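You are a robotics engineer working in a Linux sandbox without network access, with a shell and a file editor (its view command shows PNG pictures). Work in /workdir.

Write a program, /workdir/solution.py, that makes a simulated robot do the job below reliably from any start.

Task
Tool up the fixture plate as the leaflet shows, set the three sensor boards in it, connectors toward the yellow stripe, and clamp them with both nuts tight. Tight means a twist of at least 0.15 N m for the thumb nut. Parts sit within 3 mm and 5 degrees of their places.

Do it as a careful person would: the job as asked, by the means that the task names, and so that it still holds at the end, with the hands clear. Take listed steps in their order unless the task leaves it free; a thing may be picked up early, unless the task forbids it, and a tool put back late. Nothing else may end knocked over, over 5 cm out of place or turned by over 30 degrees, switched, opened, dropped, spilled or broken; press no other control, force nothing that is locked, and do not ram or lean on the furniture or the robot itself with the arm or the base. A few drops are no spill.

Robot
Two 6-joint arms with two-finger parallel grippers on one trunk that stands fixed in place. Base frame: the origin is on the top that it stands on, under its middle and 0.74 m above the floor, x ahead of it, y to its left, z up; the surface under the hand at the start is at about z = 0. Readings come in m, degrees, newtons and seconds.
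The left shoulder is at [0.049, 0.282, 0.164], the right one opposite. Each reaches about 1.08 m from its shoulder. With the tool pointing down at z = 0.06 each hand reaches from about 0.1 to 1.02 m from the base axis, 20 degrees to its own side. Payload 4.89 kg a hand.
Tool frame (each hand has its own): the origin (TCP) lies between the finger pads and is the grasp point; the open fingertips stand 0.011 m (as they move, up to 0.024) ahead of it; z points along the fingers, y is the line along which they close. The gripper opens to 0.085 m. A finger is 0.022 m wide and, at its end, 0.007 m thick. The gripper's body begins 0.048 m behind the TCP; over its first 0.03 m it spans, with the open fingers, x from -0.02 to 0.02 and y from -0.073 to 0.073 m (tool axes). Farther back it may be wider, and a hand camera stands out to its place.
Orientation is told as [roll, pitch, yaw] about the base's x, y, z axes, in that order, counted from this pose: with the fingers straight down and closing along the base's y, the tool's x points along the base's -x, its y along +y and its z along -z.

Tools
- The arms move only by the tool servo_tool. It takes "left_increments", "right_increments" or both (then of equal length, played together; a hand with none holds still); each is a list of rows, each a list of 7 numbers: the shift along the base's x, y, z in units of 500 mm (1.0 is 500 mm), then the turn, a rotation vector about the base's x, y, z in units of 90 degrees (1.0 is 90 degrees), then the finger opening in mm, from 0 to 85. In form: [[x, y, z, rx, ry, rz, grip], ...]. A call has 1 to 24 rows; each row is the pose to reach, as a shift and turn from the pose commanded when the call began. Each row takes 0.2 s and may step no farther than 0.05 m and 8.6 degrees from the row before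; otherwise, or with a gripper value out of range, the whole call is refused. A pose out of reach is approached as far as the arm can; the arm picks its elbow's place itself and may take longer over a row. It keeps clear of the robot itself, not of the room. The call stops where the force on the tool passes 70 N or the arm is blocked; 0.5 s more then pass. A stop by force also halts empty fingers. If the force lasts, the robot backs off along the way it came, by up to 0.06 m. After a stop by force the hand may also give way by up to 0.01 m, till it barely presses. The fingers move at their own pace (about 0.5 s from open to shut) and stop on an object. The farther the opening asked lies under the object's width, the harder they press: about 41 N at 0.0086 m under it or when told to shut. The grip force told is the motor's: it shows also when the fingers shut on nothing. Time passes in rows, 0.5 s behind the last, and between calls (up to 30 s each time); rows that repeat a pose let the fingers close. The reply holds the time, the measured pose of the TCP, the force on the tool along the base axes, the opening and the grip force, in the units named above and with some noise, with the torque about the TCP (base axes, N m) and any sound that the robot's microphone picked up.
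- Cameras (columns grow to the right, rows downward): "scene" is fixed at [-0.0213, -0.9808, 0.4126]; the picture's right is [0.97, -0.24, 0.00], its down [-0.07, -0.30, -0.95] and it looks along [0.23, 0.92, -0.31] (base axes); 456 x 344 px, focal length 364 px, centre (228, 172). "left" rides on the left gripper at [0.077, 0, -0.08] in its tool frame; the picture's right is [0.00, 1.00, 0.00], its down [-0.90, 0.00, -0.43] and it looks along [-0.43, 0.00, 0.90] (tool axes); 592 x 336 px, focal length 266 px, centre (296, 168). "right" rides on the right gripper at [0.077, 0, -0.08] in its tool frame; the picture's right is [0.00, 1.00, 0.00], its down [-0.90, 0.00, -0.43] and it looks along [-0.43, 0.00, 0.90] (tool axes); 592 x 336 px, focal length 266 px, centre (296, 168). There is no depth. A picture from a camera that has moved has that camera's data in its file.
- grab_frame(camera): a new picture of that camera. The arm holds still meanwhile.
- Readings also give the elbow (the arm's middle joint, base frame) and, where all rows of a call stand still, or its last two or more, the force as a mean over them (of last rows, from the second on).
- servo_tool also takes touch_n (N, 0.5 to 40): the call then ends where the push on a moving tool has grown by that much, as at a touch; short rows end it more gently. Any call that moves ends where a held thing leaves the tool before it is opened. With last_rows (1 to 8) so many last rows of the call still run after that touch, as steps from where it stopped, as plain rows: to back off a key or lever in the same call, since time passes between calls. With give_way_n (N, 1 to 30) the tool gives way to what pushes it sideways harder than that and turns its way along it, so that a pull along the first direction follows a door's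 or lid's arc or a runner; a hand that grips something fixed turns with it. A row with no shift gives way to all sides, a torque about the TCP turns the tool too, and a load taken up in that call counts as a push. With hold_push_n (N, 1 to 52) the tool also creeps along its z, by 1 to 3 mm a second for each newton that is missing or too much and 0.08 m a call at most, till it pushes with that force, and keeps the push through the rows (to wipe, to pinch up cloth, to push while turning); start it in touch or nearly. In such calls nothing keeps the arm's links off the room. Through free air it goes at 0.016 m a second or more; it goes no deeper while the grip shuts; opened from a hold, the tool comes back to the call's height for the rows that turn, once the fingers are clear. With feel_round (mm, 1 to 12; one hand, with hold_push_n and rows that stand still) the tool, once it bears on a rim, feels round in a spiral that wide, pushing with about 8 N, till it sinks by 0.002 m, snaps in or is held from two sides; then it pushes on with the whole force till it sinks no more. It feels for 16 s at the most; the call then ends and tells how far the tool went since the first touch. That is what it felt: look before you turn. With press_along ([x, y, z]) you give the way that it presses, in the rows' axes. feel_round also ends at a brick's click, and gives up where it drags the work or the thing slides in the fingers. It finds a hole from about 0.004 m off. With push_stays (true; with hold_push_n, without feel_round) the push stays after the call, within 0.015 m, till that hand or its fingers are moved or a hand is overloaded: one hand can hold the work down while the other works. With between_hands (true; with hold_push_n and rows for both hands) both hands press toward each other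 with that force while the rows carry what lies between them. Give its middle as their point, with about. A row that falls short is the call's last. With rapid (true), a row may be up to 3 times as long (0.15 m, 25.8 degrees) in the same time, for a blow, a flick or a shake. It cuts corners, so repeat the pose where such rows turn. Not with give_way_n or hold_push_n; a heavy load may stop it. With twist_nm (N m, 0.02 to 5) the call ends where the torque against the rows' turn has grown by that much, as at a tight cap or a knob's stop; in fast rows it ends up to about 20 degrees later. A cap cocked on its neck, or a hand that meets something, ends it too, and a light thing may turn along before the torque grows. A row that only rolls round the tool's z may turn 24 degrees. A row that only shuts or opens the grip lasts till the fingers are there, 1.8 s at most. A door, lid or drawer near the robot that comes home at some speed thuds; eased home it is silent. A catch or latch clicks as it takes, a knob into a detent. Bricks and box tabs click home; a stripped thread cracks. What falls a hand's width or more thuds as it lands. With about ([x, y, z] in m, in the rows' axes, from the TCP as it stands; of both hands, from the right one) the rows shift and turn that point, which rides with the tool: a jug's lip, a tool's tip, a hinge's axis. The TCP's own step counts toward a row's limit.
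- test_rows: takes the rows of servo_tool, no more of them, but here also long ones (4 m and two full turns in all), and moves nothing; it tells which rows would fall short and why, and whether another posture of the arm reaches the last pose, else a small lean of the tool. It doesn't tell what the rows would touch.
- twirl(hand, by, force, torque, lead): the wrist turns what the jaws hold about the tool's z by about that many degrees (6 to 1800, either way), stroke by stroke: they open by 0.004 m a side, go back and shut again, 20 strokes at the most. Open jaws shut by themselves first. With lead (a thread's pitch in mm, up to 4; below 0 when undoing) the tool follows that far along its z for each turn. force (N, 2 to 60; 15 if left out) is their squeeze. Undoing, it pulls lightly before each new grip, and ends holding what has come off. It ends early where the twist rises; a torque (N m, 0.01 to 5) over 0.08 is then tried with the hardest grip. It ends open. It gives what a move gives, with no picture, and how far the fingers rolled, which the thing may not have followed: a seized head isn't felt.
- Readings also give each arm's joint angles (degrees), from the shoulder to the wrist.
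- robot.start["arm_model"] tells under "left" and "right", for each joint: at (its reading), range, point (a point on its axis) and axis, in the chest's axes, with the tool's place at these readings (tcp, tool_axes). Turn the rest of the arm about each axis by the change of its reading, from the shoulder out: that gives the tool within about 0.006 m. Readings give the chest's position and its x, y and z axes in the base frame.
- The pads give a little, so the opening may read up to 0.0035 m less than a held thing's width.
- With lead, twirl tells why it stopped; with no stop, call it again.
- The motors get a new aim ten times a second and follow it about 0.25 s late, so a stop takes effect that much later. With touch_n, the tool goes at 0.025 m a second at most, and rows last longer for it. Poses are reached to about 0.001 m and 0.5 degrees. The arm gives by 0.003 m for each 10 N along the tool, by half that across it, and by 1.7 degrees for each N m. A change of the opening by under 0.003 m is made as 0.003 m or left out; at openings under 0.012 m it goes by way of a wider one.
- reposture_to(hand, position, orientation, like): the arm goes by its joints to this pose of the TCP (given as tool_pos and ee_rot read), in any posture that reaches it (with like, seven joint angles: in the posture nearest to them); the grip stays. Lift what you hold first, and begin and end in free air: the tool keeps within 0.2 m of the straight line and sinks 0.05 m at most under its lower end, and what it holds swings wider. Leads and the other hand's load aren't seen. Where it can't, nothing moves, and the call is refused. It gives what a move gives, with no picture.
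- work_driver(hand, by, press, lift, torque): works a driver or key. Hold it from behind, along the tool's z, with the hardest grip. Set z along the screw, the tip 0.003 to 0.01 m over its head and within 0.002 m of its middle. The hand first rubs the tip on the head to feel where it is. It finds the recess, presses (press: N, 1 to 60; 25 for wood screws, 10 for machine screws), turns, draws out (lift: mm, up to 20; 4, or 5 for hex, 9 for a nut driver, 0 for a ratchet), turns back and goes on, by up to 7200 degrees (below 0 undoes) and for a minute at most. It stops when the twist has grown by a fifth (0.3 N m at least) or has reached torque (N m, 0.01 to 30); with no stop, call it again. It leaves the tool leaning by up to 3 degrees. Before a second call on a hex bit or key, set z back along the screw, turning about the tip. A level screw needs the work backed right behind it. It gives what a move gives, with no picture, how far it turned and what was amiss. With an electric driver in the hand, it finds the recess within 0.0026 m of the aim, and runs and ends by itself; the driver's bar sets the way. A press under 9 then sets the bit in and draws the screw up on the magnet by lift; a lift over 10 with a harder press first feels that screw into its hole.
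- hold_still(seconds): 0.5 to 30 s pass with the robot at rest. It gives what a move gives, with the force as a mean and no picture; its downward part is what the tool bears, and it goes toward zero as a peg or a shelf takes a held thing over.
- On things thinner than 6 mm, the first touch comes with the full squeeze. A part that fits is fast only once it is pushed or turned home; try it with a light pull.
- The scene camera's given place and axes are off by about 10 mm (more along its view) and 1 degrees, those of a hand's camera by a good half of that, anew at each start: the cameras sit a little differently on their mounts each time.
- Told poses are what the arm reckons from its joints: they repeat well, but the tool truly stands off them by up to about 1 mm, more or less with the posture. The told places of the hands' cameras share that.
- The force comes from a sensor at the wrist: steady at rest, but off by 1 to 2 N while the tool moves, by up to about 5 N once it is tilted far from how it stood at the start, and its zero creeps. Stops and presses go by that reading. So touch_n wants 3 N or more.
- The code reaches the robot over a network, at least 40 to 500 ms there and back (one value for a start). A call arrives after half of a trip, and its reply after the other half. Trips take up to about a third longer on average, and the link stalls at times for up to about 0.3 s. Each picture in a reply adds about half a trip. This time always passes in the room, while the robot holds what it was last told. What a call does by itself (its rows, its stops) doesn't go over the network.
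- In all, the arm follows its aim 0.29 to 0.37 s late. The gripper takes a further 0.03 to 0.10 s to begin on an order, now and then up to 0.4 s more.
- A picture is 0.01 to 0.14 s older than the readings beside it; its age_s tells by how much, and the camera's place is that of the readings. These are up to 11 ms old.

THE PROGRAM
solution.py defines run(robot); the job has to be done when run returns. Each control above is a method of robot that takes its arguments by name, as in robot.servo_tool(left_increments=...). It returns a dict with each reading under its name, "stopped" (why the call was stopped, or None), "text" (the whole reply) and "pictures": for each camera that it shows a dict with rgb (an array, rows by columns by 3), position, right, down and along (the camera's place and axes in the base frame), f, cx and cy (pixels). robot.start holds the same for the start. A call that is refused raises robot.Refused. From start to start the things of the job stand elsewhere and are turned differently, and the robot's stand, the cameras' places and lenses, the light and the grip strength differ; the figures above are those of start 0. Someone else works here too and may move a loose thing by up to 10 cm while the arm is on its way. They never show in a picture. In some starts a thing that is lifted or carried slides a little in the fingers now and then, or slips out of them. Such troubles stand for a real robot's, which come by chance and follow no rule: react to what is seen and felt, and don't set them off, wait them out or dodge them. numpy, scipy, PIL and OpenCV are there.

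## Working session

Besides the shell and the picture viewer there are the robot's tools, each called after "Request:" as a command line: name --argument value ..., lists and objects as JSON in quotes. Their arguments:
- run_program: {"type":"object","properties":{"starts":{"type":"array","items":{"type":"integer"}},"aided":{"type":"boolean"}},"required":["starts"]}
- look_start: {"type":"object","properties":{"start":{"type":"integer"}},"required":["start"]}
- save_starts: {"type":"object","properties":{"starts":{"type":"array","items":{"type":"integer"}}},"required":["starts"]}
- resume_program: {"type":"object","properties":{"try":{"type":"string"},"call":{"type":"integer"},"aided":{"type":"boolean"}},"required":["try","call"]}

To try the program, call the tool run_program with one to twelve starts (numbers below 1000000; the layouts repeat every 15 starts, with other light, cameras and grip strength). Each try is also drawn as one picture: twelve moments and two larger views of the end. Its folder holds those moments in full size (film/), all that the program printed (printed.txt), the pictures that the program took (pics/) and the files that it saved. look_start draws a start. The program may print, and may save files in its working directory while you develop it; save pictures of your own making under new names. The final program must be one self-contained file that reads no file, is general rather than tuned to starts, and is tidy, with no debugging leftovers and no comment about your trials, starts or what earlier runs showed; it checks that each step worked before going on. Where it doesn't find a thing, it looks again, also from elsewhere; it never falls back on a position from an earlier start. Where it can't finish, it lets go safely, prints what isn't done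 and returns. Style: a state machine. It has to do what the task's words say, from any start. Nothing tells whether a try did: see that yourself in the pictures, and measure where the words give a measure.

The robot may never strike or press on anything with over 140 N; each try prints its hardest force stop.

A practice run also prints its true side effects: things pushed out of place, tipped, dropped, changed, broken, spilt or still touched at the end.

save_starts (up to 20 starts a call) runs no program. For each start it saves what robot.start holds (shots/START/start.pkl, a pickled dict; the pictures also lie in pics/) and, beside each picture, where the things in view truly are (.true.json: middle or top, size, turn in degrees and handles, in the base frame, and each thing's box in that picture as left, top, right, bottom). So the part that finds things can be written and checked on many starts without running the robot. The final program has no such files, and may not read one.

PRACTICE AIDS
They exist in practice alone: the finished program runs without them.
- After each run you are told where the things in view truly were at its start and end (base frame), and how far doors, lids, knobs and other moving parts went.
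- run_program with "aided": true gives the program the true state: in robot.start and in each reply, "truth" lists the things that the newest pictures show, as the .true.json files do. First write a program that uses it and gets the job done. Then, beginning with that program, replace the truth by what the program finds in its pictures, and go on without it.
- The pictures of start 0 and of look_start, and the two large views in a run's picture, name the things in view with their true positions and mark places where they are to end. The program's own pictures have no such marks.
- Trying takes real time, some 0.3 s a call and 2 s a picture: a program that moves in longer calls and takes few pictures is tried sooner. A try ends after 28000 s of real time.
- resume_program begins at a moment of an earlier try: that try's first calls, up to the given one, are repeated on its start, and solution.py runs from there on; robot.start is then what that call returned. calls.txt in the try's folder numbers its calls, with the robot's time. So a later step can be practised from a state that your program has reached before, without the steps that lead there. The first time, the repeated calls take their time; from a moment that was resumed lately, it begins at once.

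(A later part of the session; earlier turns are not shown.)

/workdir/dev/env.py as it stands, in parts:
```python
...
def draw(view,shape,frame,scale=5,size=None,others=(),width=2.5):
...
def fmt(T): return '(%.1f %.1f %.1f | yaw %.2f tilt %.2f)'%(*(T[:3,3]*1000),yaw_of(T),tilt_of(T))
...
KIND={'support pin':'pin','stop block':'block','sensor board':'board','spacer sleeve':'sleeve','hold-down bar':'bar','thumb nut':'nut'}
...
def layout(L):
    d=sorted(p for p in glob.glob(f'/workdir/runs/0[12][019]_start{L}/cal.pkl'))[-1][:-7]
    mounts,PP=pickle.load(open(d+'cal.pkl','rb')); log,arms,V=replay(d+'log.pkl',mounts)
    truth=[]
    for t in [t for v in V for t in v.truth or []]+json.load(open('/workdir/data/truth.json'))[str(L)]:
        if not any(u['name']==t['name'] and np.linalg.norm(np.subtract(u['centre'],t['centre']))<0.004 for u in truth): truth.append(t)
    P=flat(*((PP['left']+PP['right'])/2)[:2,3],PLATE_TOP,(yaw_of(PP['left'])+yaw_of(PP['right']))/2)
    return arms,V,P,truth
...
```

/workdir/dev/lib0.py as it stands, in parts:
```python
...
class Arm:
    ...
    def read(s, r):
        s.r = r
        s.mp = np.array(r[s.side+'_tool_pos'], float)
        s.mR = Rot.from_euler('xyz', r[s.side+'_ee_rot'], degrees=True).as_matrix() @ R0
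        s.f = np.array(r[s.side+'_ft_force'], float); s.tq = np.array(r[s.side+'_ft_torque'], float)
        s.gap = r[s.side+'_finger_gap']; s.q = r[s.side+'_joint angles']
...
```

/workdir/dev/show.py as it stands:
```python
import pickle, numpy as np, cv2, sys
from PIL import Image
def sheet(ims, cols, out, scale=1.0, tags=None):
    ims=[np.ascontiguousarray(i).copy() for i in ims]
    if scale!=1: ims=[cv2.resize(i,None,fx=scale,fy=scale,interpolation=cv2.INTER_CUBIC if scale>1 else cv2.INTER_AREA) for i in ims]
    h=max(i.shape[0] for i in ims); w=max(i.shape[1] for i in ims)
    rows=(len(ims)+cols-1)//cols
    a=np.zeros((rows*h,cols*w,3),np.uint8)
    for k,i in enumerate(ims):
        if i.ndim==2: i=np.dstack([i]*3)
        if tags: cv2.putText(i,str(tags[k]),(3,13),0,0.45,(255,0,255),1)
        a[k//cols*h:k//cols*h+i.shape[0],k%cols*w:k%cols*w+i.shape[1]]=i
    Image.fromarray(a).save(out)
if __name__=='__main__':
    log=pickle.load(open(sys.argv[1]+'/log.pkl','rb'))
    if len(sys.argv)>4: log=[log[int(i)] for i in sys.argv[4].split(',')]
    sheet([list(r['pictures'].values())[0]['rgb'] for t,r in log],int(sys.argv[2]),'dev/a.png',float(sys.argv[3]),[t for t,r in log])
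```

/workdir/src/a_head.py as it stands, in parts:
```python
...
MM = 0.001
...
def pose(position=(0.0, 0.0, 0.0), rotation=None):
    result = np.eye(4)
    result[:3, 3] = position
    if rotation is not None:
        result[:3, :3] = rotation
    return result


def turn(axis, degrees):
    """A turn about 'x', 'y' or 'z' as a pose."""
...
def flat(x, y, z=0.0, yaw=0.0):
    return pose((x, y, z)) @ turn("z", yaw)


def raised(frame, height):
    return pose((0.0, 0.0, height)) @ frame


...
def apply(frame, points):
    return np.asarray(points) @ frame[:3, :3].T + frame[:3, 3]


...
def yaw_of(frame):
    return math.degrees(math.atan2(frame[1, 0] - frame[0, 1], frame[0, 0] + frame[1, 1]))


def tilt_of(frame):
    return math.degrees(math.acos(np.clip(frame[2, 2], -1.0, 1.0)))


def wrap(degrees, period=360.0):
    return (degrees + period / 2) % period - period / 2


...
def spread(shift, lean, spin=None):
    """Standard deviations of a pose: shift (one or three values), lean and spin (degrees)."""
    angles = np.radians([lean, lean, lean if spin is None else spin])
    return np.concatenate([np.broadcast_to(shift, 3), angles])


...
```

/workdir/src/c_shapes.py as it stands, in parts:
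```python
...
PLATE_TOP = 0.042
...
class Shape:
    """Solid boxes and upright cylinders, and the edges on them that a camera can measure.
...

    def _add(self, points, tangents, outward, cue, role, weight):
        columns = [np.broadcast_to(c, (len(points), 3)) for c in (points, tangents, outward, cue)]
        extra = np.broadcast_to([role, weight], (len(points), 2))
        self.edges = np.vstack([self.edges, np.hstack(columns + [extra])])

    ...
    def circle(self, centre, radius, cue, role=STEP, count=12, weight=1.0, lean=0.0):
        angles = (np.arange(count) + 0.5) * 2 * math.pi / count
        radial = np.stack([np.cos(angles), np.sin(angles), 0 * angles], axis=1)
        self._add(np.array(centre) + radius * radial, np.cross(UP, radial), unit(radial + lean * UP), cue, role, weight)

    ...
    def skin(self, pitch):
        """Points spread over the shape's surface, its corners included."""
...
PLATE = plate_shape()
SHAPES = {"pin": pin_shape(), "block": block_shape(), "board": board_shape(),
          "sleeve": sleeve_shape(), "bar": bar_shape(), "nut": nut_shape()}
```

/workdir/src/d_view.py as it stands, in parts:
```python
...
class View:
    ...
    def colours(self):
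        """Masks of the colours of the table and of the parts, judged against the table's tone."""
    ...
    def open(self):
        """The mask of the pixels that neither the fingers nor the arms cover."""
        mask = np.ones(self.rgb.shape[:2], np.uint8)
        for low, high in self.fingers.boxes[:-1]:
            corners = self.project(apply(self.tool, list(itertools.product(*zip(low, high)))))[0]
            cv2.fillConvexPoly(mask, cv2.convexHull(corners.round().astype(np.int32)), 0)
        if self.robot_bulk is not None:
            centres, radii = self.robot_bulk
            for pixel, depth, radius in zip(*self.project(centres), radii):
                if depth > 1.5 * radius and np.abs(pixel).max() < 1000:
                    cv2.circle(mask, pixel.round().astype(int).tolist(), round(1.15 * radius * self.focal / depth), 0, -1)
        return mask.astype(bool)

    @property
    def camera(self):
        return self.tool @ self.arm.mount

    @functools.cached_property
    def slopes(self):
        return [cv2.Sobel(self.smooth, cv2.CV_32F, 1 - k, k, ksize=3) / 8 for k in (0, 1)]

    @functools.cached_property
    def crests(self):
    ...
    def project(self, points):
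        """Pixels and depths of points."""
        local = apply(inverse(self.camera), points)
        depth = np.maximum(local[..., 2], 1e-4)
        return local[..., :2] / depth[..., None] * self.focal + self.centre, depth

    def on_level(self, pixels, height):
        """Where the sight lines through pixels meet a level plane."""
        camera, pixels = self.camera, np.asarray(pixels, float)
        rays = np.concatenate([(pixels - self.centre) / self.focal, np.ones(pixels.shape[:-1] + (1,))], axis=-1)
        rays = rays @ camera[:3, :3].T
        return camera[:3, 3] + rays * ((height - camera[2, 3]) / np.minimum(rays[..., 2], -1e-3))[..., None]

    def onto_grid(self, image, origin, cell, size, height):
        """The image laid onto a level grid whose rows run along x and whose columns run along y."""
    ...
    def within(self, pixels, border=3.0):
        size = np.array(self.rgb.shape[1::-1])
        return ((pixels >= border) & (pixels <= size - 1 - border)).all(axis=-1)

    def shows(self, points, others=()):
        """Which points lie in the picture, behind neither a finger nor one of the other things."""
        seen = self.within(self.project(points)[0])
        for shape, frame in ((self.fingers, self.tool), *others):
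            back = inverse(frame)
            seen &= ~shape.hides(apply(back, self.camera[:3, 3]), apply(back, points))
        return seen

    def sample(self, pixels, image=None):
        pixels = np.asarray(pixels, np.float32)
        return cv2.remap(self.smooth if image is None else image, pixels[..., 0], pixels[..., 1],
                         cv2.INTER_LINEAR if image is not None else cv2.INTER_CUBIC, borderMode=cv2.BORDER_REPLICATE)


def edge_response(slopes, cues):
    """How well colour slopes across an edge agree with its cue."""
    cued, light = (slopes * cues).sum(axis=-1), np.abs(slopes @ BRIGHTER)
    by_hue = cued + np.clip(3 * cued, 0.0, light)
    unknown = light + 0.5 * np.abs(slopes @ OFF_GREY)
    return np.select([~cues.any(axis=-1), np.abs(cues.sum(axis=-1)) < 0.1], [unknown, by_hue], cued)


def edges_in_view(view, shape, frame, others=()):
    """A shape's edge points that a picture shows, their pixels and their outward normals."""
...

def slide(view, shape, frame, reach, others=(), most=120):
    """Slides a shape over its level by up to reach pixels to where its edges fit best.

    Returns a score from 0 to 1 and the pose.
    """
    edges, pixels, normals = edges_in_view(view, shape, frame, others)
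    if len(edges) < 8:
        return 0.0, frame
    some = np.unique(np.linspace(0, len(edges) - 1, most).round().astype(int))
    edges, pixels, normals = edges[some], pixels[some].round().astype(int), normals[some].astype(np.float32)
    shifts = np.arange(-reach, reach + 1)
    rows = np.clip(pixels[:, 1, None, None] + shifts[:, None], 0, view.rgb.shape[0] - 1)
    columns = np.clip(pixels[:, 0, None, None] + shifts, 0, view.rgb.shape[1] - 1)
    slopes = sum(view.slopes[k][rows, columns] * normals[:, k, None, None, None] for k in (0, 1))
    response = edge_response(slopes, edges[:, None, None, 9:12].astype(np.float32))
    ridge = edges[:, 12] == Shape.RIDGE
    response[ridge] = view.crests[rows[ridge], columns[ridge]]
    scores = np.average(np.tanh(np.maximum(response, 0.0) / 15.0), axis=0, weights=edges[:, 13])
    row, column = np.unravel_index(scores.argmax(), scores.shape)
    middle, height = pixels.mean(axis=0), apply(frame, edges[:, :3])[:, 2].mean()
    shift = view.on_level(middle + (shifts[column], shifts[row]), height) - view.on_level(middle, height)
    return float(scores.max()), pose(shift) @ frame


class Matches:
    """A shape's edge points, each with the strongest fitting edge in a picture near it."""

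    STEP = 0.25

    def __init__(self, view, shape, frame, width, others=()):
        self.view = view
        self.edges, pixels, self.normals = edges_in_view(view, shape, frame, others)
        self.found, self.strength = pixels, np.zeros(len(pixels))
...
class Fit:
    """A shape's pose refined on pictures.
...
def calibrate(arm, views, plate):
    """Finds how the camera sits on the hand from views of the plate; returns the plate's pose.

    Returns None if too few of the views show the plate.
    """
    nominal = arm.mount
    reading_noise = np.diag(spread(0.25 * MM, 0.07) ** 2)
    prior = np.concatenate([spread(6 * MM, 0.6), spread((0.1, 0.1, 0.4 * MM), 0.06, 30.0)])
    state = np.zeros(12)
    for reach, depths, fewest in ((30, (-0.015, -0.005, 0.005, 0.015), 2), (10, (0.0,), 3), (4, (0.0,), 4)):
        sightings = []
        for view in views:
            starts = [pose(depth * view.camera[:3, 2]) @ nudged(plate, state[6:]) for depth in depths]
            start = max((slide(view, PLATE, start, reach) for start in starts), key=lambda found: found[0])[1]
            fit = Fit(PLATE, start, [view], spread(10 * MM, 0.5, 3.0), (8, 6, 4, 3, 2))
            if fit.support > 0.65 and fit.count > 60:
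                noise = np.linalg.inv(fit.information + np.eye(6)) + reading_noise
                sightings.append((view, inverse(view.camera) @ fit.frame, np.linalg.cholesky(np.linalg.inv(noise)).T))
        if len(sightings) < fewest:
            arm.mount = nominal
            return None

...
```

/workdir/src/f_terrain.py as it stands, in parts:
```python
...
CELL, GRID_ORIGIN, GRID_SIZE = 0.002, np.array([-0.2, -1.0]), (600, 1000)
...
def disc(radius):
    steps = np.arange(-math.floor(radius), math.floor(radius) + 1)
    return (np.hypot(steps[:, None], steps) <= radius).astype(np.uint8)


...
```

View /workdir/dev/a.png

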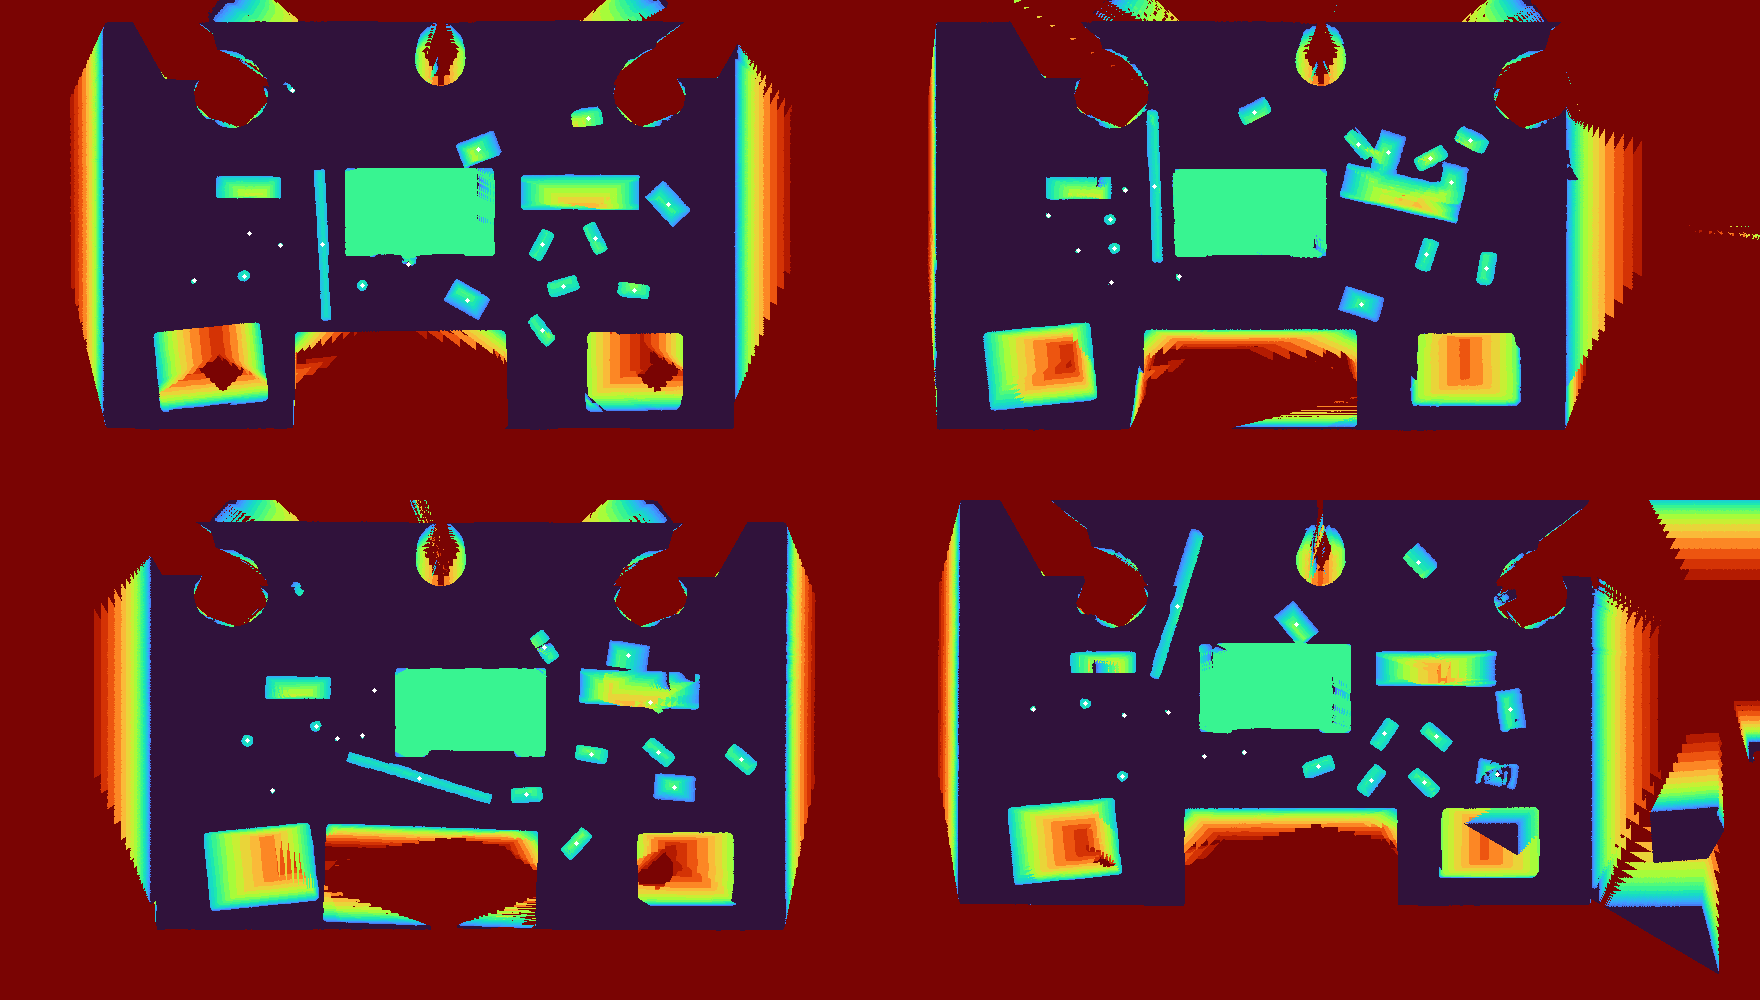

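```bash
cd /workdir; cat > /tmp/a.py <<'E'
exec(open('/workdir/dev/env.py').read())
ims=[];tags=[]
for L in range(15):
    arms,V,P,truth=layout(L)
    for u in truth:
        if u['name'] in KIND and (u['tilt']>1 or u['foot_top_z'][0]>0.002):
            print(L,u)
            c=np.array(u['centre']); vs=[v for v in V if v.shows(c[None],[(PLATE,P)])[0] and v.within(v.project(c)[0],25)]
            vs.sort(key=lambda v:v.project(c)[1])
            for v in vs[:3]:
                p,d=v.project(c); s=200/(0.16*v.focal/d)
                ims.append(cv2.warpAffine(v.rgb,np.array([[s,0,100-p[0]*s],[0,s,100-p[1]*s]]),(200,200),flags=cv2.INTER_CUBIC)); tags.append(f"{L} t{u['tilt']}")
sheet(ims,9,'dev/a.png',1.0,tags)
E
python3 /tmp/a.py
```

```text
1 {'name': 'sensor board', 'centre': [0.212, 0.094, 0.024], 'size': [0.05, 0.08, 0.012], 'yaw': -117.0, 'tilt': 0, 'foot_top_z': [0.018, 0.031]}
3 {'name': 'sensor board', 'centre': [0.139, 0.244, 0.009], 'size': [0.05, 0.08, 0.012], 'yaw': -148.0, 'tilt': 6, 'foot_top_z': [0.0, 0.018]}
4 {'name': 'sensor board', 'centre': [0.183, 0.135, 0.009], 'size': [0.05, 0.08, 0.012], 'yaw': -108.0, 'tilt': 4, 'foot_top_z': [0.0, 0.018]}
4 {'name': 'sensor board', 'centre': [0.243, 0.263, 0.02], 'size': [0.05, 0.08, 0.012], 'yaw': -104.0, 'tilt': 21, 'foot_top_z': [0.0, 0.041]}
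5 {'name': 'sensor board', 'centre': [0.293, 0.352, 0.009], 'size': [0.05, 0.08, 0.012], 'yaw': 125.0, 'tilt': 6, 'foot_top_z': [0.0, 0.018]}
6 {'name': 'sensor board', 'centre': [0.224, 0.238, 0.024], 'size': [0.05, 0.08, 0.012], 'yaw': -25.0, 'tilt': 0, 'foot_top_z': [0.018, 0.031]}
7 {'name': 'sensor board', 'centre': [0.239, 0.261, 0.023], 'size': [0.05, 0.08, 0.012], 'yaw': 33.0, 'tilt': 16, 'foot_top_z': [0.005, 0.041]}
9 {'name': 'sensor board', 'centre': [0.31, 0.405, 0.025], 'size': [0.05, 0.08, 0.012], 'yaw': 128.0, 'tilt': 18, 'foot_top_z': [0.005, 0.045]}
10 {'name': 'sensor board', 'centre': [0.285, 0.419, 0.026], 'size': [0.05, 0.08, 0.012], 'yaw': 125.0, 'tilt': 18, 'foot_top_z': [0.005, 0.046]}
11 {'name': 'sensor board', 'centre': [0.428, 0.007, 0.009], 'size': [0.05, 0.08, 0.012], 'yaw': -134.0, 'tilt': 4, 'foot_top_z': [0.0, 0.017]}
13 {'name': 'sensor board', 'centre': [0.282, 0.206, 0.024], 'size': [0.05, 0.08, 0.012], 'yaw': 102.0, 'tilt': 0, 'foot_top_z': [0.018, 0.031]}
```

View /workdir/dev/a.png

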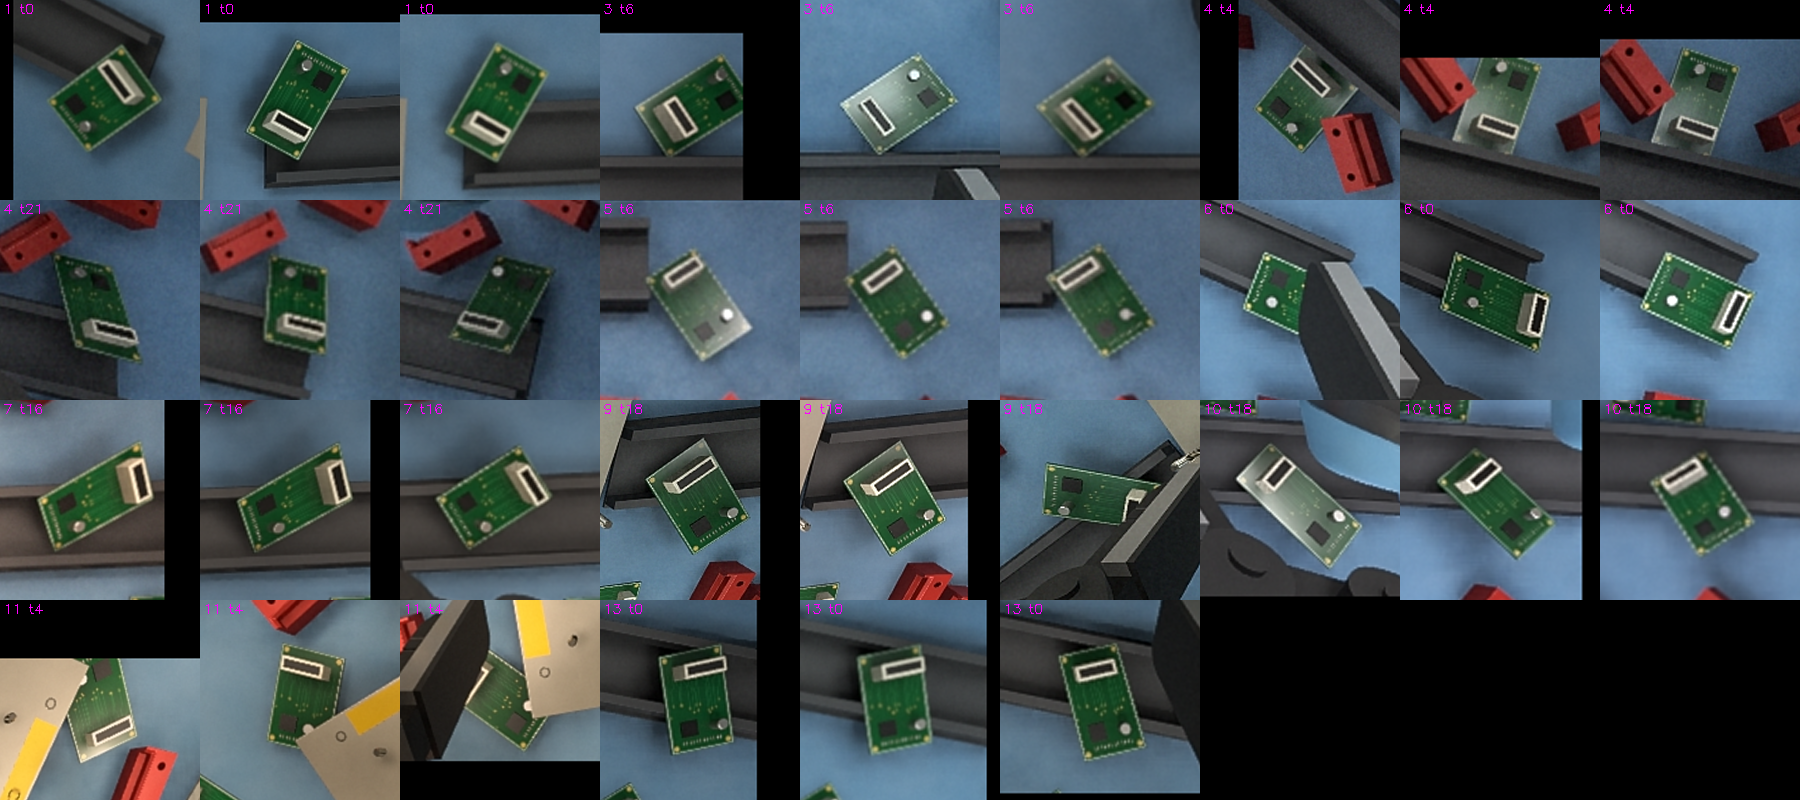

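```bash
cd /workdir; cat > src/h_find.py <<'E'


# --------------------------------------------------------------------------------------
# Finding the plate and the parts
# --------------------------------------------------------------------------------------

GREY = ("pale", "dark")
COLOURS = {"pin": GREY, "block": ("red",), "board": ("green",), "sleeve": ("yellow",), "bar": ("dark",), "nut": GREY}
OUTLINES = {"pin": (0.014,), "block": (0.026, 0.060), "board": (0.080, 0.050), "sleeve": (0.018,),
            "bar": (0.022, 0.302), "nut": (0.025,)}
LEVELS = {"pin": 0.020, "block": 0.012, "board": 0.010, "sleeve": 0.012, "bar": 0.009, "nut": 0.016}
ROUND = ("pin", "sleeve", "nut")


def find_plate(views):
    """The plate's rough pose from its yellow stripe and its edges, or None."""
    best = None
    for view in views:
        mask = cv2.morphologyEx(view.colours["yellow"].astype(np.uint8), cv2.MORPH_CLOSE, disc(2))
        for contour in cv2.findContours(mask, cv2.RETR_EXTERNAL, cv2.CHAIN_APPROX_NONE)[0]:
            middle, sides, angle = cv2.minAreaRect(view.on_level(contour[:, 0], PLATE_TOP)[:, :2].astype(np.float32) / MM)
            if not (195 < max(sides) < 240 and 10 < min(sides) < 30):
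                continue
            for flip in (0, 180):
                yaw = angle + flip + (90 if sides[0] > sides[1] else 0)
                start = flat(middle[0] * MM, middle[1] * MM, PLATE_TOP, yaw) @ flat(-0.0785, 0)
                fit = Fit(PLATE, slide(view, PLATE, start, 6)[1], [view], spread(10 * MM, 0.5, 3.0), (8, 6, 4, 3, 2))
                if fit.support > 0.6 and (best is None or fit.count > best.count):
                    best = fit
    return None if best is None else levelled(best.frame, PLATE_TOP)


def levelled(frame, height):
    return flat(frame[0, 3], frame[1, 3], height, yaw_of(frame))


def colour_share(views, colours, level, plate, origin, size):
    """For each cell of a level grid: the share of the pictures that show one of the colours there."""
    hits, seen = np.zeros(size, np.float32), np.full(size, 0.2, np.float32)
    for view in views:
        usable = view.open & ~view.covered(plate) if level < PLATE_TOP else view.open
        mask = np.any([view.colours[name] for name in colours], axis=0) & usable
        hits += view.onto_grid(mask.astype(np.float32), origin, CELL, size, level)
        seen += view.onto_grid(usable.astype(np.float32), origin, CELL, size, level)
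    return hits / seen


@functools.lru_cache(maxsize=None)
def stencils(outline):
    """Pairs of a yaw and a filter that answers to a patch of that outline with a bare border."""
    reach = math.ceil((math.hypot(*outline) / 2 + 0.012) / CELL)
    x, y = np.mgrid[-reach:reach + 1, -reach:reach + 1] * CELL
    result = []
    for yaw in [0.0] if len(outline) == 1 else np.arange(0.0, 180.0, 3.0 if max(outline) > 0.1 else 15.0):
        c, s = math.cos(math.radians(yaw)), math.sin(math.radians(yaw))
        outside = (np.hypot(x, y) - outline[0] / 2 if len(outline) == 1 else
                   np.maximum(np.abs(c * x + s * y) - outline[0] / 2, np.abs(c * y - s * x) - outline[1] / 2))
        inner, border = outside < 0.0, (outside > 0.003) & (outside < 0.011)
        result.append((yaw, np.float32(inner / inner.sum() - border / border.sum())))
    return result


def patches(share, outline, origin, most):
    """The best places for an outline on a map of shares, as (response, x, y, yaw)."""
    yaws, filters = zip(*stencils(outline))
    responses = np.array([cv2.filter2D(share, -1, f, borderType=cv2.BORDER_CONSTANT) for f in filters])
    best, found = responses.max(axis=0), []
    while len(found) < most and best.max() > 0.2:
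        row, column = np.unravel_index(best.argmax(), best.shape)
        found.append((float(best[row, column]), *(origin + CELL * np.array([row, column])), yaws[responses[:, row, column].argmax()]))
        cv2.circle(best, (int(column), int(row)), round(max(0.012, 0.45 * max(outline)) / CELL), 0.0, -1)
    return found


def best_views(views, kind, frame, others, most):
    """The nearest pictures in which a part of that kind shows at that pose."""
    points, ranked = apply(frame, SHAPES[kind].skin(0.02)), []
    for view in views:
        seen = view.shows(points, others)
        if seen.mean() > 0.4:
            columns, rows = view.project(points[seen])[0].round().astype(int).T
            if view.open[rows, columns].mean() > 0.8:
                ranked.append((view.project(frame[:3, 3])[1] / seen.mean(), view))
    return [view for _, view in sorted(ranked, key=lambda pair: pair[0])[:most]]
E
python3 - <<'E'
s=open('/workdir/src/d_view.py').read()
s=s.replace('''    @property
    def camera(self):''','''    def covered(self, plate):
        """The mask of the pixels that show the plate."""
        mask, (low, high) = np.zeros(self.rgb.shape[:2], np.uint8), PLATE.boxes[0]
        points = apply(plate, Shape.corners(low - 0.002, high + 0.001, 12))
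        pixels, depth = self.project(points)
        if (depth > 0.02).any():
            cv2.fillConvexPoly(mask, cv2.convexHull(pixels[depth > 0.02].round().astype(np.int32)), 1)
        return mask.astype(bool)

    @property
    def camera(self):''')
s=s.replace("corners = self.project(apply(self.tool, list(itertools.product(*zip(low, high)))))[0]","corners = self.project(apply(self.tool, Shape.corners(low, high)))[0]")
open('/workdir/src/d_view.py','w').write(s)
s=open('/workdir/src/c_shapes.py').read()
s=s.replace('''    def _add(self''','''    @staticmethod
    def corners(low, high, count=2):
        """A box's corners, with count points along each of its level edges."""
        return np.array(list(itertools.product(*map(np.linspace, low, high, (count, count, 2)))))

    def _add(self''',1)
open('/workdir/src/c_shapes.py','w').write(s)
E
cat > /tmp/a.py <<'E'
exec(open('/workdir/dev/env.py').read())
for L in range(15):
    arms,V,P,truth=layout(L); t=time.time(); out=[]
    for kind in SHAPES:
        S=colour_share(V,COLOURS[kind],LEVELS[kind],P,GRID_ORIGIN,GRID_SIZE)
        tr=[u for u in truth if KIND.get(u['name'])==kind]; s=kind+':'
        for r,x,y,yaw in patches(S,OUTLINES[kind],GRID_ORIGIN,len(tr)+2):
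            d=min(np.hypot(x-u['centre'][0],y-u['centre'][1]) for u in tr)
            s+=' %d'%(r*100)+('' if d<0.004 else '(%d)'%(d*1000) if d<0.02 else 'X')
        out.append(s)
    print(L,' | '.join(out),round(time.time()-t,1))
E
python3 /tmp/a.py
```

```text
0 pin: 87 87 80 68X 66X | block: 85 83 82 81 76 75 51X 50X | board: 64 53 46 28X 24X | sleeve: 81 74 40X 37X | bar: 89 65X 58X | nut: 90 83 62X 62X 3.9
1 pin: 88 86 81 67X 67X | block: 88 87 84 81 79 78 51X 50X | board: 62(6) 59 59 32X 27X | sleeve: 76 75 34(10) 34X | bar: 85 60X 57X | nut: 91 88 63X 60X 4.3
2 pin: 89 86 85 65X 63X | block: 89 87 87 82 81 80 52X 51X | board: 60(4) 59(4) 46 27X 24X | sleeve: 83 75 36(10) 23X | bar: 85 60X 56X | nut: 92 90 66X 64X 4.4
3 pin: 89 87 86 71X 68X | block: 85 81 81 80 80 69 51X 50X | board: 61 54(5) 53 33X 26X | sleeve: 76 76 38(10) | bar: 88 54X 53X | nut: 93 91 66X 64X 4.7
4 pin: 88 84 74 68X 67X | block: 92 88 87 86 78 74 51X 50X | board: 60 56(5) 46 33X 27X | sleeve: 77 74 32(11) 28(12) | bar: 75 57X 56X | nut: 92 90 66X 61X 4.0
5 pin: 91 84 80 68X 65X | block: 90 86 85 85 75 71 50X 50X | board: 63(4) 60(4) 56 28X 25X | sleeve: 78 59 26(10) | bar: 72 54X 51X | nut: 87 83 66X 61X 3.4
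6 pin: 91 87 84 67X 65X | block: 88 85 84 82 81 71 51X 48X | board: 64(6) 60 54 29X 25X | sleeve: 76 60 30(11) 27(10) | bar: 69 59X 56X | nut: 91 89 67X 65X 3.7
7 pin: 87 86 84 62X 62X | block: 90 86 86 84 79 76 51X 51X | board: 66 55 30 27X 26X | sleeve: 76 73 34(11) 26X | bar: 86 58X 55X | nut: 91 86 67X 65X 3.7
8 pin: 89 87 85 64X 63X | block: 90 89 89 85 84 78 51X 49X | board: 61 53 44 28X 20X | sleeve: 81 72 29X 29X | bar: 90 51X 49X | nut: 92 91 65X 64X 4.0
9 pin: 85 84 83 64X 63X | block: 87 86 84 83 71 67 48X 46X | board: 59 47 46(6) 27X 25X | sleeve: 78 75 28(11) 25(11) | bar: 85 68X 66X | nut: 90 90 65X 65X 3.4
10 pin: 89 87 85 62X 61X | block: 88 85 85 84 82 80 49X 48X | board: 58 54(5) 52(5) 32X 30X | sleeve: 80 78 29(12) 22(12) | bar: 84 64X 63X | nut: 93X 92 65X 3.6
11 pin: 87 84 83 66X 65X | block: 86 84 83 80 78 70 51X 49X | board: 61 58 54(5) 26X 24X | sleeve: 80 68 39X 29X | bar: 83 54X 53X | nut: 87 69 62X 60X 3.3
12 pin: 91 89 84 67X 62X | block: 88 83 82 81 79 69 52X 52X | board: 51 47 28 24X 21X | sleeve: 71 70 26(11) 22(12) | bar: 80 56X 52X | nut: 92 92 65X 62X 3.6
13 pin: 88 86 84 67X 66X | block: 88 87 87 85 84 80 51X 51X | board: 63(6) 54(4) 51 28X 25X | sleeve: 74 73 27(11) 26(12) | bar: 85 51X 51X | nut: 91 87 62X 61X 3.6
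14 pin: 87 86 83 65X 64X | block: 89 89 87 87 80 75 50X 49X | board: 57(4) 56(5) 41 26X 25X | sleeve: 79 76 25(12) 23(12) | bar: 90 56X 54X | nut: 94 90 65X 65X 3.4
```

```bash
cd /workdir; cat >> src/h_find.py <<'E'


def freedom(kind, shift):
    """How far a loose part may lie from a guess of its pose. Only boards lie on other things."""
    if kind == "board":
        return spread((shift, shift, 0.008), 8.0, 8.0)
    return spread((shift, shift, 0.1 * MM), 0.05, 0.05 if kind in ROUND else 6.0)


def identify(views, kind, x, y, yaw, others):
    """The best fit of an upright part to a patch of its colour, or None."""
    shape = SHAPES[kind]
    views = best_views(views, kind, flat(x, y, 0.0, yaw), others, 5)
    if not views:
        return None
    starts = [flat(x, y, 0.0, yaw + flip) for flip in ((0, 180) if kind in ("block", "board") else (0,))]
    if kind == "board":
        starts = [raised(start, height) @ flat(0.003, 0.0) @ turn("y", lean) for start in starts
                  for height, lean in ((0.0, 0), (0.018, 0), (0.013, 15), (0.013, -15))]
    widths = (3, 2, 1.5) if kind in ROUND else (6, 4, 3, 2, 1.5)
    return max((Fit(shape, start, views, freedom(kind, 0.005), widths, others) for start in starts), key=lambda fit: fit.support)
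E
cat >> dev/env.py <<'E'
def terr(kind,T,u):
    c=apply(T,[0,0,u['size'][2]/2 if kind!='board' else 0.0063]); d=(c-np.array(u['centre']))*1000
    return d, 0 if kind in ROUND else wrap(yaw_of(T)-u['yaw']-90,180 if kind=='bar' else 360), tilt_of(T)-u['tilt']
E
cat > /tmp/a.py <<'E'
exec(open('/workdir/dev/env.py').read())
for L in range(15):
    arms,V,P,truth=layout(L); t=time.time(); out=[]
    for kind in SHAPES:
        S=colour_share(V,COLOURS[kind],LEVELS[kind],P,GRID_ORIGIN,GRID_SIZE)
        if kind=='board': S=np.minimum(1,1.5*S)
        tr=[u for u in truth if KIND.get(u['name'])==kind]; s=kind+':'
        for r,x,y,yaw in patches(S,OUTLINES[kind],GRID_ORIGIN,len(tr)+2):
            f=identify(V,kind,x,y,yaw,[(PLATE,P)])
            if f is None: s+=' -'; continue
            u=min(tr,key=lambda u:np.hypot(x-u['centre'][0],y-u['centre'][1])); d,dy,dt=terr(kind,f.frame,u); d=np.linalg.norm(d)
            s+=' %d'%(f.support*100)+('X' if d>20 else '' if d<2 and abs(dy)<2 and abs(dt)<2.5 else '(%.0f,%.0f,%.0f)'%(d,dy,dt))
        out.append(s)
    print(L,' | '.join(out),round(time.time()-t,1))
E
python3 /tmp/a.py
```

```text
0 pin: 77 76 83 38X 29X | block: 66 64 66 64 80 82 17X 17X | board: 68(5,-1,1) 77 80 24X 35X | sleeve: 70 73 44X 49X | bar: 77 54X 59X | nut: 71 79 17X 16X 8.3
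1 pin: 75 75 75 18X 20X | block: 76 71 74 75 81 69 25X 25X | board: 69 55(3,-0,1) 65 32X 20X | sleeve: 77 68(2,0,0) 27(11,0,0) 49X | bar: 83 39X 38X | nut: 75 76 48X 43X 8.0
2 pin: 85 85 83 25X 10X | block: 74 73 76 80 79 76 23X 18X | board: 74 59 59 19X 16X | sleeve: 80 77 25(12,0,0) 23X | bar: 79 37X 38X | nut: 72 74 8X 10X 7.6
3 pin: 90 76 75 21X 18X | block: 83 73 68 81 84 66 20X 27X | board: 77 60(3,179,1) 80 32X 23X | sleeve: 73 75 39(11,0,0) | bar: 86 43X 38X | nut: 67 86 47X 47X 7.2
4 pin: 85 81 86 14X 11X | block: 75 87 83 78 81 82 29X 17X | board: 76 71 68 29X 26X | sleeve: 79 80 29(11,0,0) 31(13,0,0) | bar: 84 34X 33X | nut: 71 75 46X 20X 7.0
5 pin: 86 86 80 23X 10X | block: 79 85 80 85 82 79 30X 23X | board: 73 78 76 26X 22X | sleeve: 86 80 29(11,0,0) | bar: 85 36X 36X | nut: 84 81 43X 47X 7.0
6 pin: 84 77 86 13X 22X | block: 88 87 85 92 86 85 17X 29X | board: 83 82 90 23X 31X | sleeve: 84 80 33(11,0,0) 39(11,0,0) | bar: 74 44X 53X | nut: 84 76 63X 43X 6.9
7 pin: 89 83 80 19X 23X | block: 87 84 87 86 77 79 22X 14X | board: 78 73 81 38X 30X | sleeve: 76 71 28(11,0,0) 15X | bar: 77 55X 53X | nut: 75 76 15X 13X 6.8
8 pin: 82 77 84 13X - | block: 86 81 84 84 84 78 22X 23X | board: 68 82 70 26X 24X | sleeve: 81 68 19X 11X | bar: 83 32X 40X | nut: 78 74 49X 48X 6.8
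9 pin: 76 80 72 22X 36X | block: 89 89 66 82 73 64 23X 14X | board: 68 84 71(2,1,-1) 28(20,-164,-3) 31X | sleeve: 79 76 28(11,0,0) 35(11,0,0) | bar: 72 34X 40X | nut: 72 76 47X 45X 6.8
10 pin: 90 86 85 25X 19X | block: 81 83 81 81 83 87 25X 25X | board: 73 60(7,0,1) 77 31X 26X | sleeve: 83 77 29(11,0,0) 31(12,0,0) | bar: 84 33X 36X | nut: 80X 72 44X 6.7
11 pin: 74 84 77 43X 18X | block: 79 80 83 78 90 75 17X 24X | board: 81 84 78 23X 27X | sleeve: 85 67(2,0,0) 45X 7X | bar: 85(2,0,0) 30X 33X | nut: 76 72 40X 40X 6.7
12 pin: 73 70 61 12X 35X | block: 80 82 74 78 77 76 20X 22X | board: 75 76 76 23X 22X | sleeve: 67 61 35(11,0,0) 31(10,0,0) | bar: 64 43X 43X | nut: 65 67 49X 40X 8.4
13 pin: 77 90 67(2,0,0) 22X 22X | block: 75 85 84 75 74 77 18X 21X | board: 73 64 62 30X 24X | sleeve: 63(2,0,0) 74(2,0,0) 36(10,0,0) 35(11,0,0) | bar: 80 38X 40X | nut: 72 73(2,0,0) 43X 13X 8.4
14 pin: 80 81 79 15X 18X | block: 78 75 80 82 79 70 22X 24X | board: 67 64 65 16X 25X | sleeve: 80 74 28(11,0,0) 27(13,0,0) | bar: 78 34X 37X | nut: 63 71 44X 15X 8.5
```

```bash
cd /workdir; python3 - <<'E'
s=open('src/d_view.py').read()
old=s[s.index("def slide(view"):s.index("class Matches")]
new='''def slide(views, shape, frame, reach, others=(), most=100):
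    """Slides a shape over its level by up to reach to where its edges fit the pictures best.

    Returns a score from 0 to 1 and the pose.
    """
    step = max(min(view.project(frame[:3, 3])[1] / view.focal for view in views), reach / 30)
    shifts = np.arange(-math.ceil(reach / step), math.ceil(reach / step) + 1, dtype=np.float32) * step
    scores, total = np.zeros((len(shifts), len(shifts))), 3.0
    for view in views:
        edges, pixels, normals = edges_in_view(view, shape, frame, others)
        if len(edges) < 4:
            continue
        some = np.unique(np.linspace(0, len(edges) - 1, most).round().astype(int))
        edges, pixels, normals = edges[some], pixels[some, None, None], normals[some].astype(np.float32)
        by_x, by_y = [(view.project(apply(frame, edges[:, :3]) + MM * axis)[0][:, None, None] - pixels) / MM for axis in np.eye(3)[:2]]
        places = (pixels + by_x * shifts[:, None, None] + by_y * shifts[:, None]).reshape(len(edges), -1, 2)
        slopes = sum(view.sample(places, view.slopes[k]) * normals[:, k, None, None] for k in (0, 1))
        response = edge_response(slopes, edges[:, None, 9:12].astype(np.float32))
        ridge = edges[:, 12] == Shape.RIDGE
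        if ridge.any():
            response[ridge] = view.sample(places[ridge], view.crests)
        scores += (edges[:, 13] @ np.tanh(np.maximum(response, 0.0) / 15.0)).reshape(scores.shape)
        total += edges[:, 13].sum()
    row, column = np.unravel_index(scores.argmax(), scores.shape)
    return float(scores.max() / total), pose((shifts[row], shifts[column], 0.0)) @ frame


'''
s=s.replace(old,new)
s=s.replace("((30, (-0.015, -0.005, 0.005, 0.015), 2), (10, (0.0,), 3), (4, (0.0,), 4))","((0.030, (-0.015, -0.005, 0.005, 0.015), 2), (0.010, (0.0,), 3), (0.004, (0.0,), 4))")
s=s.replace("slide(view, PLATE, start, reach)","slide([view], PLATE, start, reach)")
open('src/d_view.py','w').write(s)
s=open('src/h_find.py').read()
s=s.replace("slide(view, PLATE, start, 6)","slide([view], PLATE, start, 0.010)")
old=s[s.index("    starts = [flat(x, y, 0.0, yaw + flip)"):]
new='''    turns = {"block": (-5, 3, 175, 183), "board": (-5, 3, 175, 183), "bar": (-1, 1)}.get(kind, (0,))
    leans = ((0.0, 0), (0.009, 0), (0.018, 0), (0.018, 15), (0.018, -15)) if kind == "board" else ((0.0, 0),)
    starts = [flat(x, y, height, yaw + more) @ turn("y", lean) for more in turns for height, lean in leans]
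    ranked = sorted((slide(views[:4], shape, start, 0.009, others, 60) for start in starts), key=lambda found: -found[0])
    widths = (3, 2, 1.5) if kind in ROUND else (4, 3, 2, 1.5)
    return max((Fit(shape, start, views, freedom(kind, 0.004), widths, others) for _, start in ranked[:4]),
               key=lambda fit: fit.support)
'''
s=s.replace(old,new); open('src/h_find.py','w').write(s)
E
python3 /tmp/a.py
```

```text
0 pin: 78 74 84 42X 45X | block: 66 65 66 64 80 83 16X 24X | board: 68(5,-1,1) 78 80 34X 30X | sleeve: 70 73 41X 26X | bar: 77 54X 60X | nut: 71 78 26X 31X 7.2
1 pin: 75 75 75 51X 54X | block: 77 71 74 75 81 70 26X 26X | board: 70 56(2,0,2) 65 31X 27(19,178,5) | sleeve: 77 69(2,0,0) 69 0X | bar: 83 39X 38X | nut: 75 76 48X 36X 7.1
2 pin: 85 85 84 63X 48X | block: 75 73 76 81 79 76 29X 21X | board: 74(2,1,0) 59 59 30X 26(19,-180,11) | sleeve: 80 77 78 25X | bar: 79 38X 38X | nut: 72 74 27X 29X 7.0
3 pin: 91 75 75 34X 44X | block: 83 73 68 81 84 66 24X 27X | board: 77 72 80 42(12,179,1) 29X | sleeve: 73 75 72 | bar: 86 44X 37X | nut: 68 86 47X 47X 7.2
4 pin: 84 82 88 52X 63X | block: 75 87 83 78 82 82 30X 18X | board: 76 71 68 26X 25X | sleeve: 79 80 80 79 | bar: 84 33X 33X | nut: 71 75 47X 31X 7.3
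5 pin: 87 86 80(2,0,0) 63X 51X | block: 79 85 80 85 82 79 31X 23X | board: 73 78 76 28X 34X | sleeve: 86 80 86 | bar: 85 35X 37X | nut: 84 81 45X 51X 7.2
6 pin: 83 76 86 35X 44X | block: 89 88 85 92 86 85 19X 31X | board: 83 82 90 21X 30X | sleeve: 84 80 84 69 | bar: 74 43X 53X | nut: 84 75 59X 44X 7.7
7 pin: 89 83 79 44X 43X | block: 87 84 87 86 77 79 23X 15X | board: 62(5,-4,-1) 73 81 57(8,-4,-2) 44X | sleeve: 75 72 72 16X | bar: 77 55X 53X | nut: 74 76 33X 30X 7.7
8 pin: 82 77 84 63X - | block: 86 81 84 85 84 78 21X 30X | board: 68 82 70 23X 33(19,-2,16) | sleeve: 81 68 18X 14X | bar: 83 32X 41X | nut: 79 74 49X 48X 7.6
9 pin: 77 81 73 53X 44X | block: 89 89 68 82 74 64 23X 16X | board: 68 84 71(2,1,-1) 31X 34X | sleeve: 79 76 78 76 | bar: 72 39X 41X | nut: 71 76 49X 48X 7.5
10 pin: 89 85 85 57X 55X | block: 81 83 81 82 83 87 25X 33X | board: 73 72 76 35(18,-179,2) 28X | sleeve: 83 75 74 77 | bar: 84 34X 36X | nut: 80X 72 44X 7.7
11 pin: 74 85 77 45X 59X | block: 79 80 83 78 90 75 18X 27X | board: 81 84 78 16X 36X | sleeve: 85 65(2,0,0) 51X 20X | bar: 85(2,0,0) 31X 33X | nut: 76 72 44X 46X 7.3
12 pin: 73 70 61 33X 42X | block: 81 83 74 78 78 76 23X 21X | board: 75 76 76 22X 22X | sleeve: 67 61 64 59 | bar: 64 44X 43X | nut: 67 66 49X 38X 7.2
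13 pin: 76 91 66 48X 53X | block: 75 85 84 75 74 77 19X 23X | board: 73 76 62 37(14,2,5) 25X | sleeve: 63(3,0,0) 74(2,0,0) 79(3,0,0) 61(2,0,0) | bar: 80 38X 40X | nut: 72 72(2,0,0) 43X 23X 7.3
14 pin: 80 81 79 47X 50X | block: 78 75 80 82 79 69 23X 24X | board: 67 64 65 16X 28X | sleeve: 80 73 75 74 | bar: 78 35X 38X | nut: 63 71 45X 25X 7.2
```

```bash
cd /workdir; cat > /tmp/b.py <<'E'
exec(open('/workdir/dev/env.py').read())
ims=[]
for L,k in ((0,0),(7,0),(1,1)):
    arms,V,P,truth=layout(L); kind='board'
    S=np.minimum(1,1.5*colour_share(V,COLOURS[kind],LEVELS[kind],P,GRID_ORIGIN,GRID_SIZE))
    r,x,y,yaw=patches(S,OUTLINES[kind],GRID_ORIGIN,3)[k]; f=identify(V,kind,x,y,yaw,[(PLATE,P)])
    u=min([u for u in truth if KIND.get(u['name'])==kind],key=lambda u:np.hypot(x-u['centre'][0],y-u['centre'][1])); print(fmt(f.frame),u,terr(kind,f.frame,u),(x,y,yaw))
    for m in f.matches: ims.append(cv2.resize(draw(m.view,SHAPES[kind],f.frame,5,None,[(PLATE,P)]),(300,300)))
sheet(ims,5,'dev/a.png')
E
python3 /tmp/b.py
```

```text
(286.1 454.2 4.3 | yaw 42.46 tilt 1.20) {'name': 'sensor board', 'centre': [0.287, 0.456, 0.006], 'size': [0.05, 0.08, 0.012], 'yaw': -47.0, 'tilt': 0, 'foot_top_z': [0.0, 0.013]} (array([-0.9492, -1.9017,  4.5993]), -0.5439106308419923, 1.2027840599231538) (np.float64(0.288), np.float64(0.45399999999999996), np.float64(45.0))
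(235.4 264.5 14.8 | yaw 118.80 tilt 14.71) {'name': 'sensor board', 'centre': [0.239, 0.261, 0.023], 'size': [0.05, 0.08, 0.012], 'yaw': 33.0, 'tilt': 16, 'foot_top_z': [0.005, 0.041]} (array([-2.1681,  4.2986, -2.1318]), -4.201039476665926, -1.285836762552428) (np.float64(0.238), np.float64(0.26), np.float64(120.0))
(150.1 275.8 1.7 | yaw -140.91 tilt 1.74) {'name': 'sensor board', 'centre': [0.151, 0.275, 0.006], 'size': [0.05, 0.08, 0.012], 'yaw': 129.0, 'tilt': 0, 'foot_top_z': [0.0, 0.013]} (array([-0.8576,  0.5856,  2.0229]), 0.09096864131186067, 1.7381208965960822) (np.float64(0.15199999999999997), np.float64(0.272), np.float64(45.0))
```

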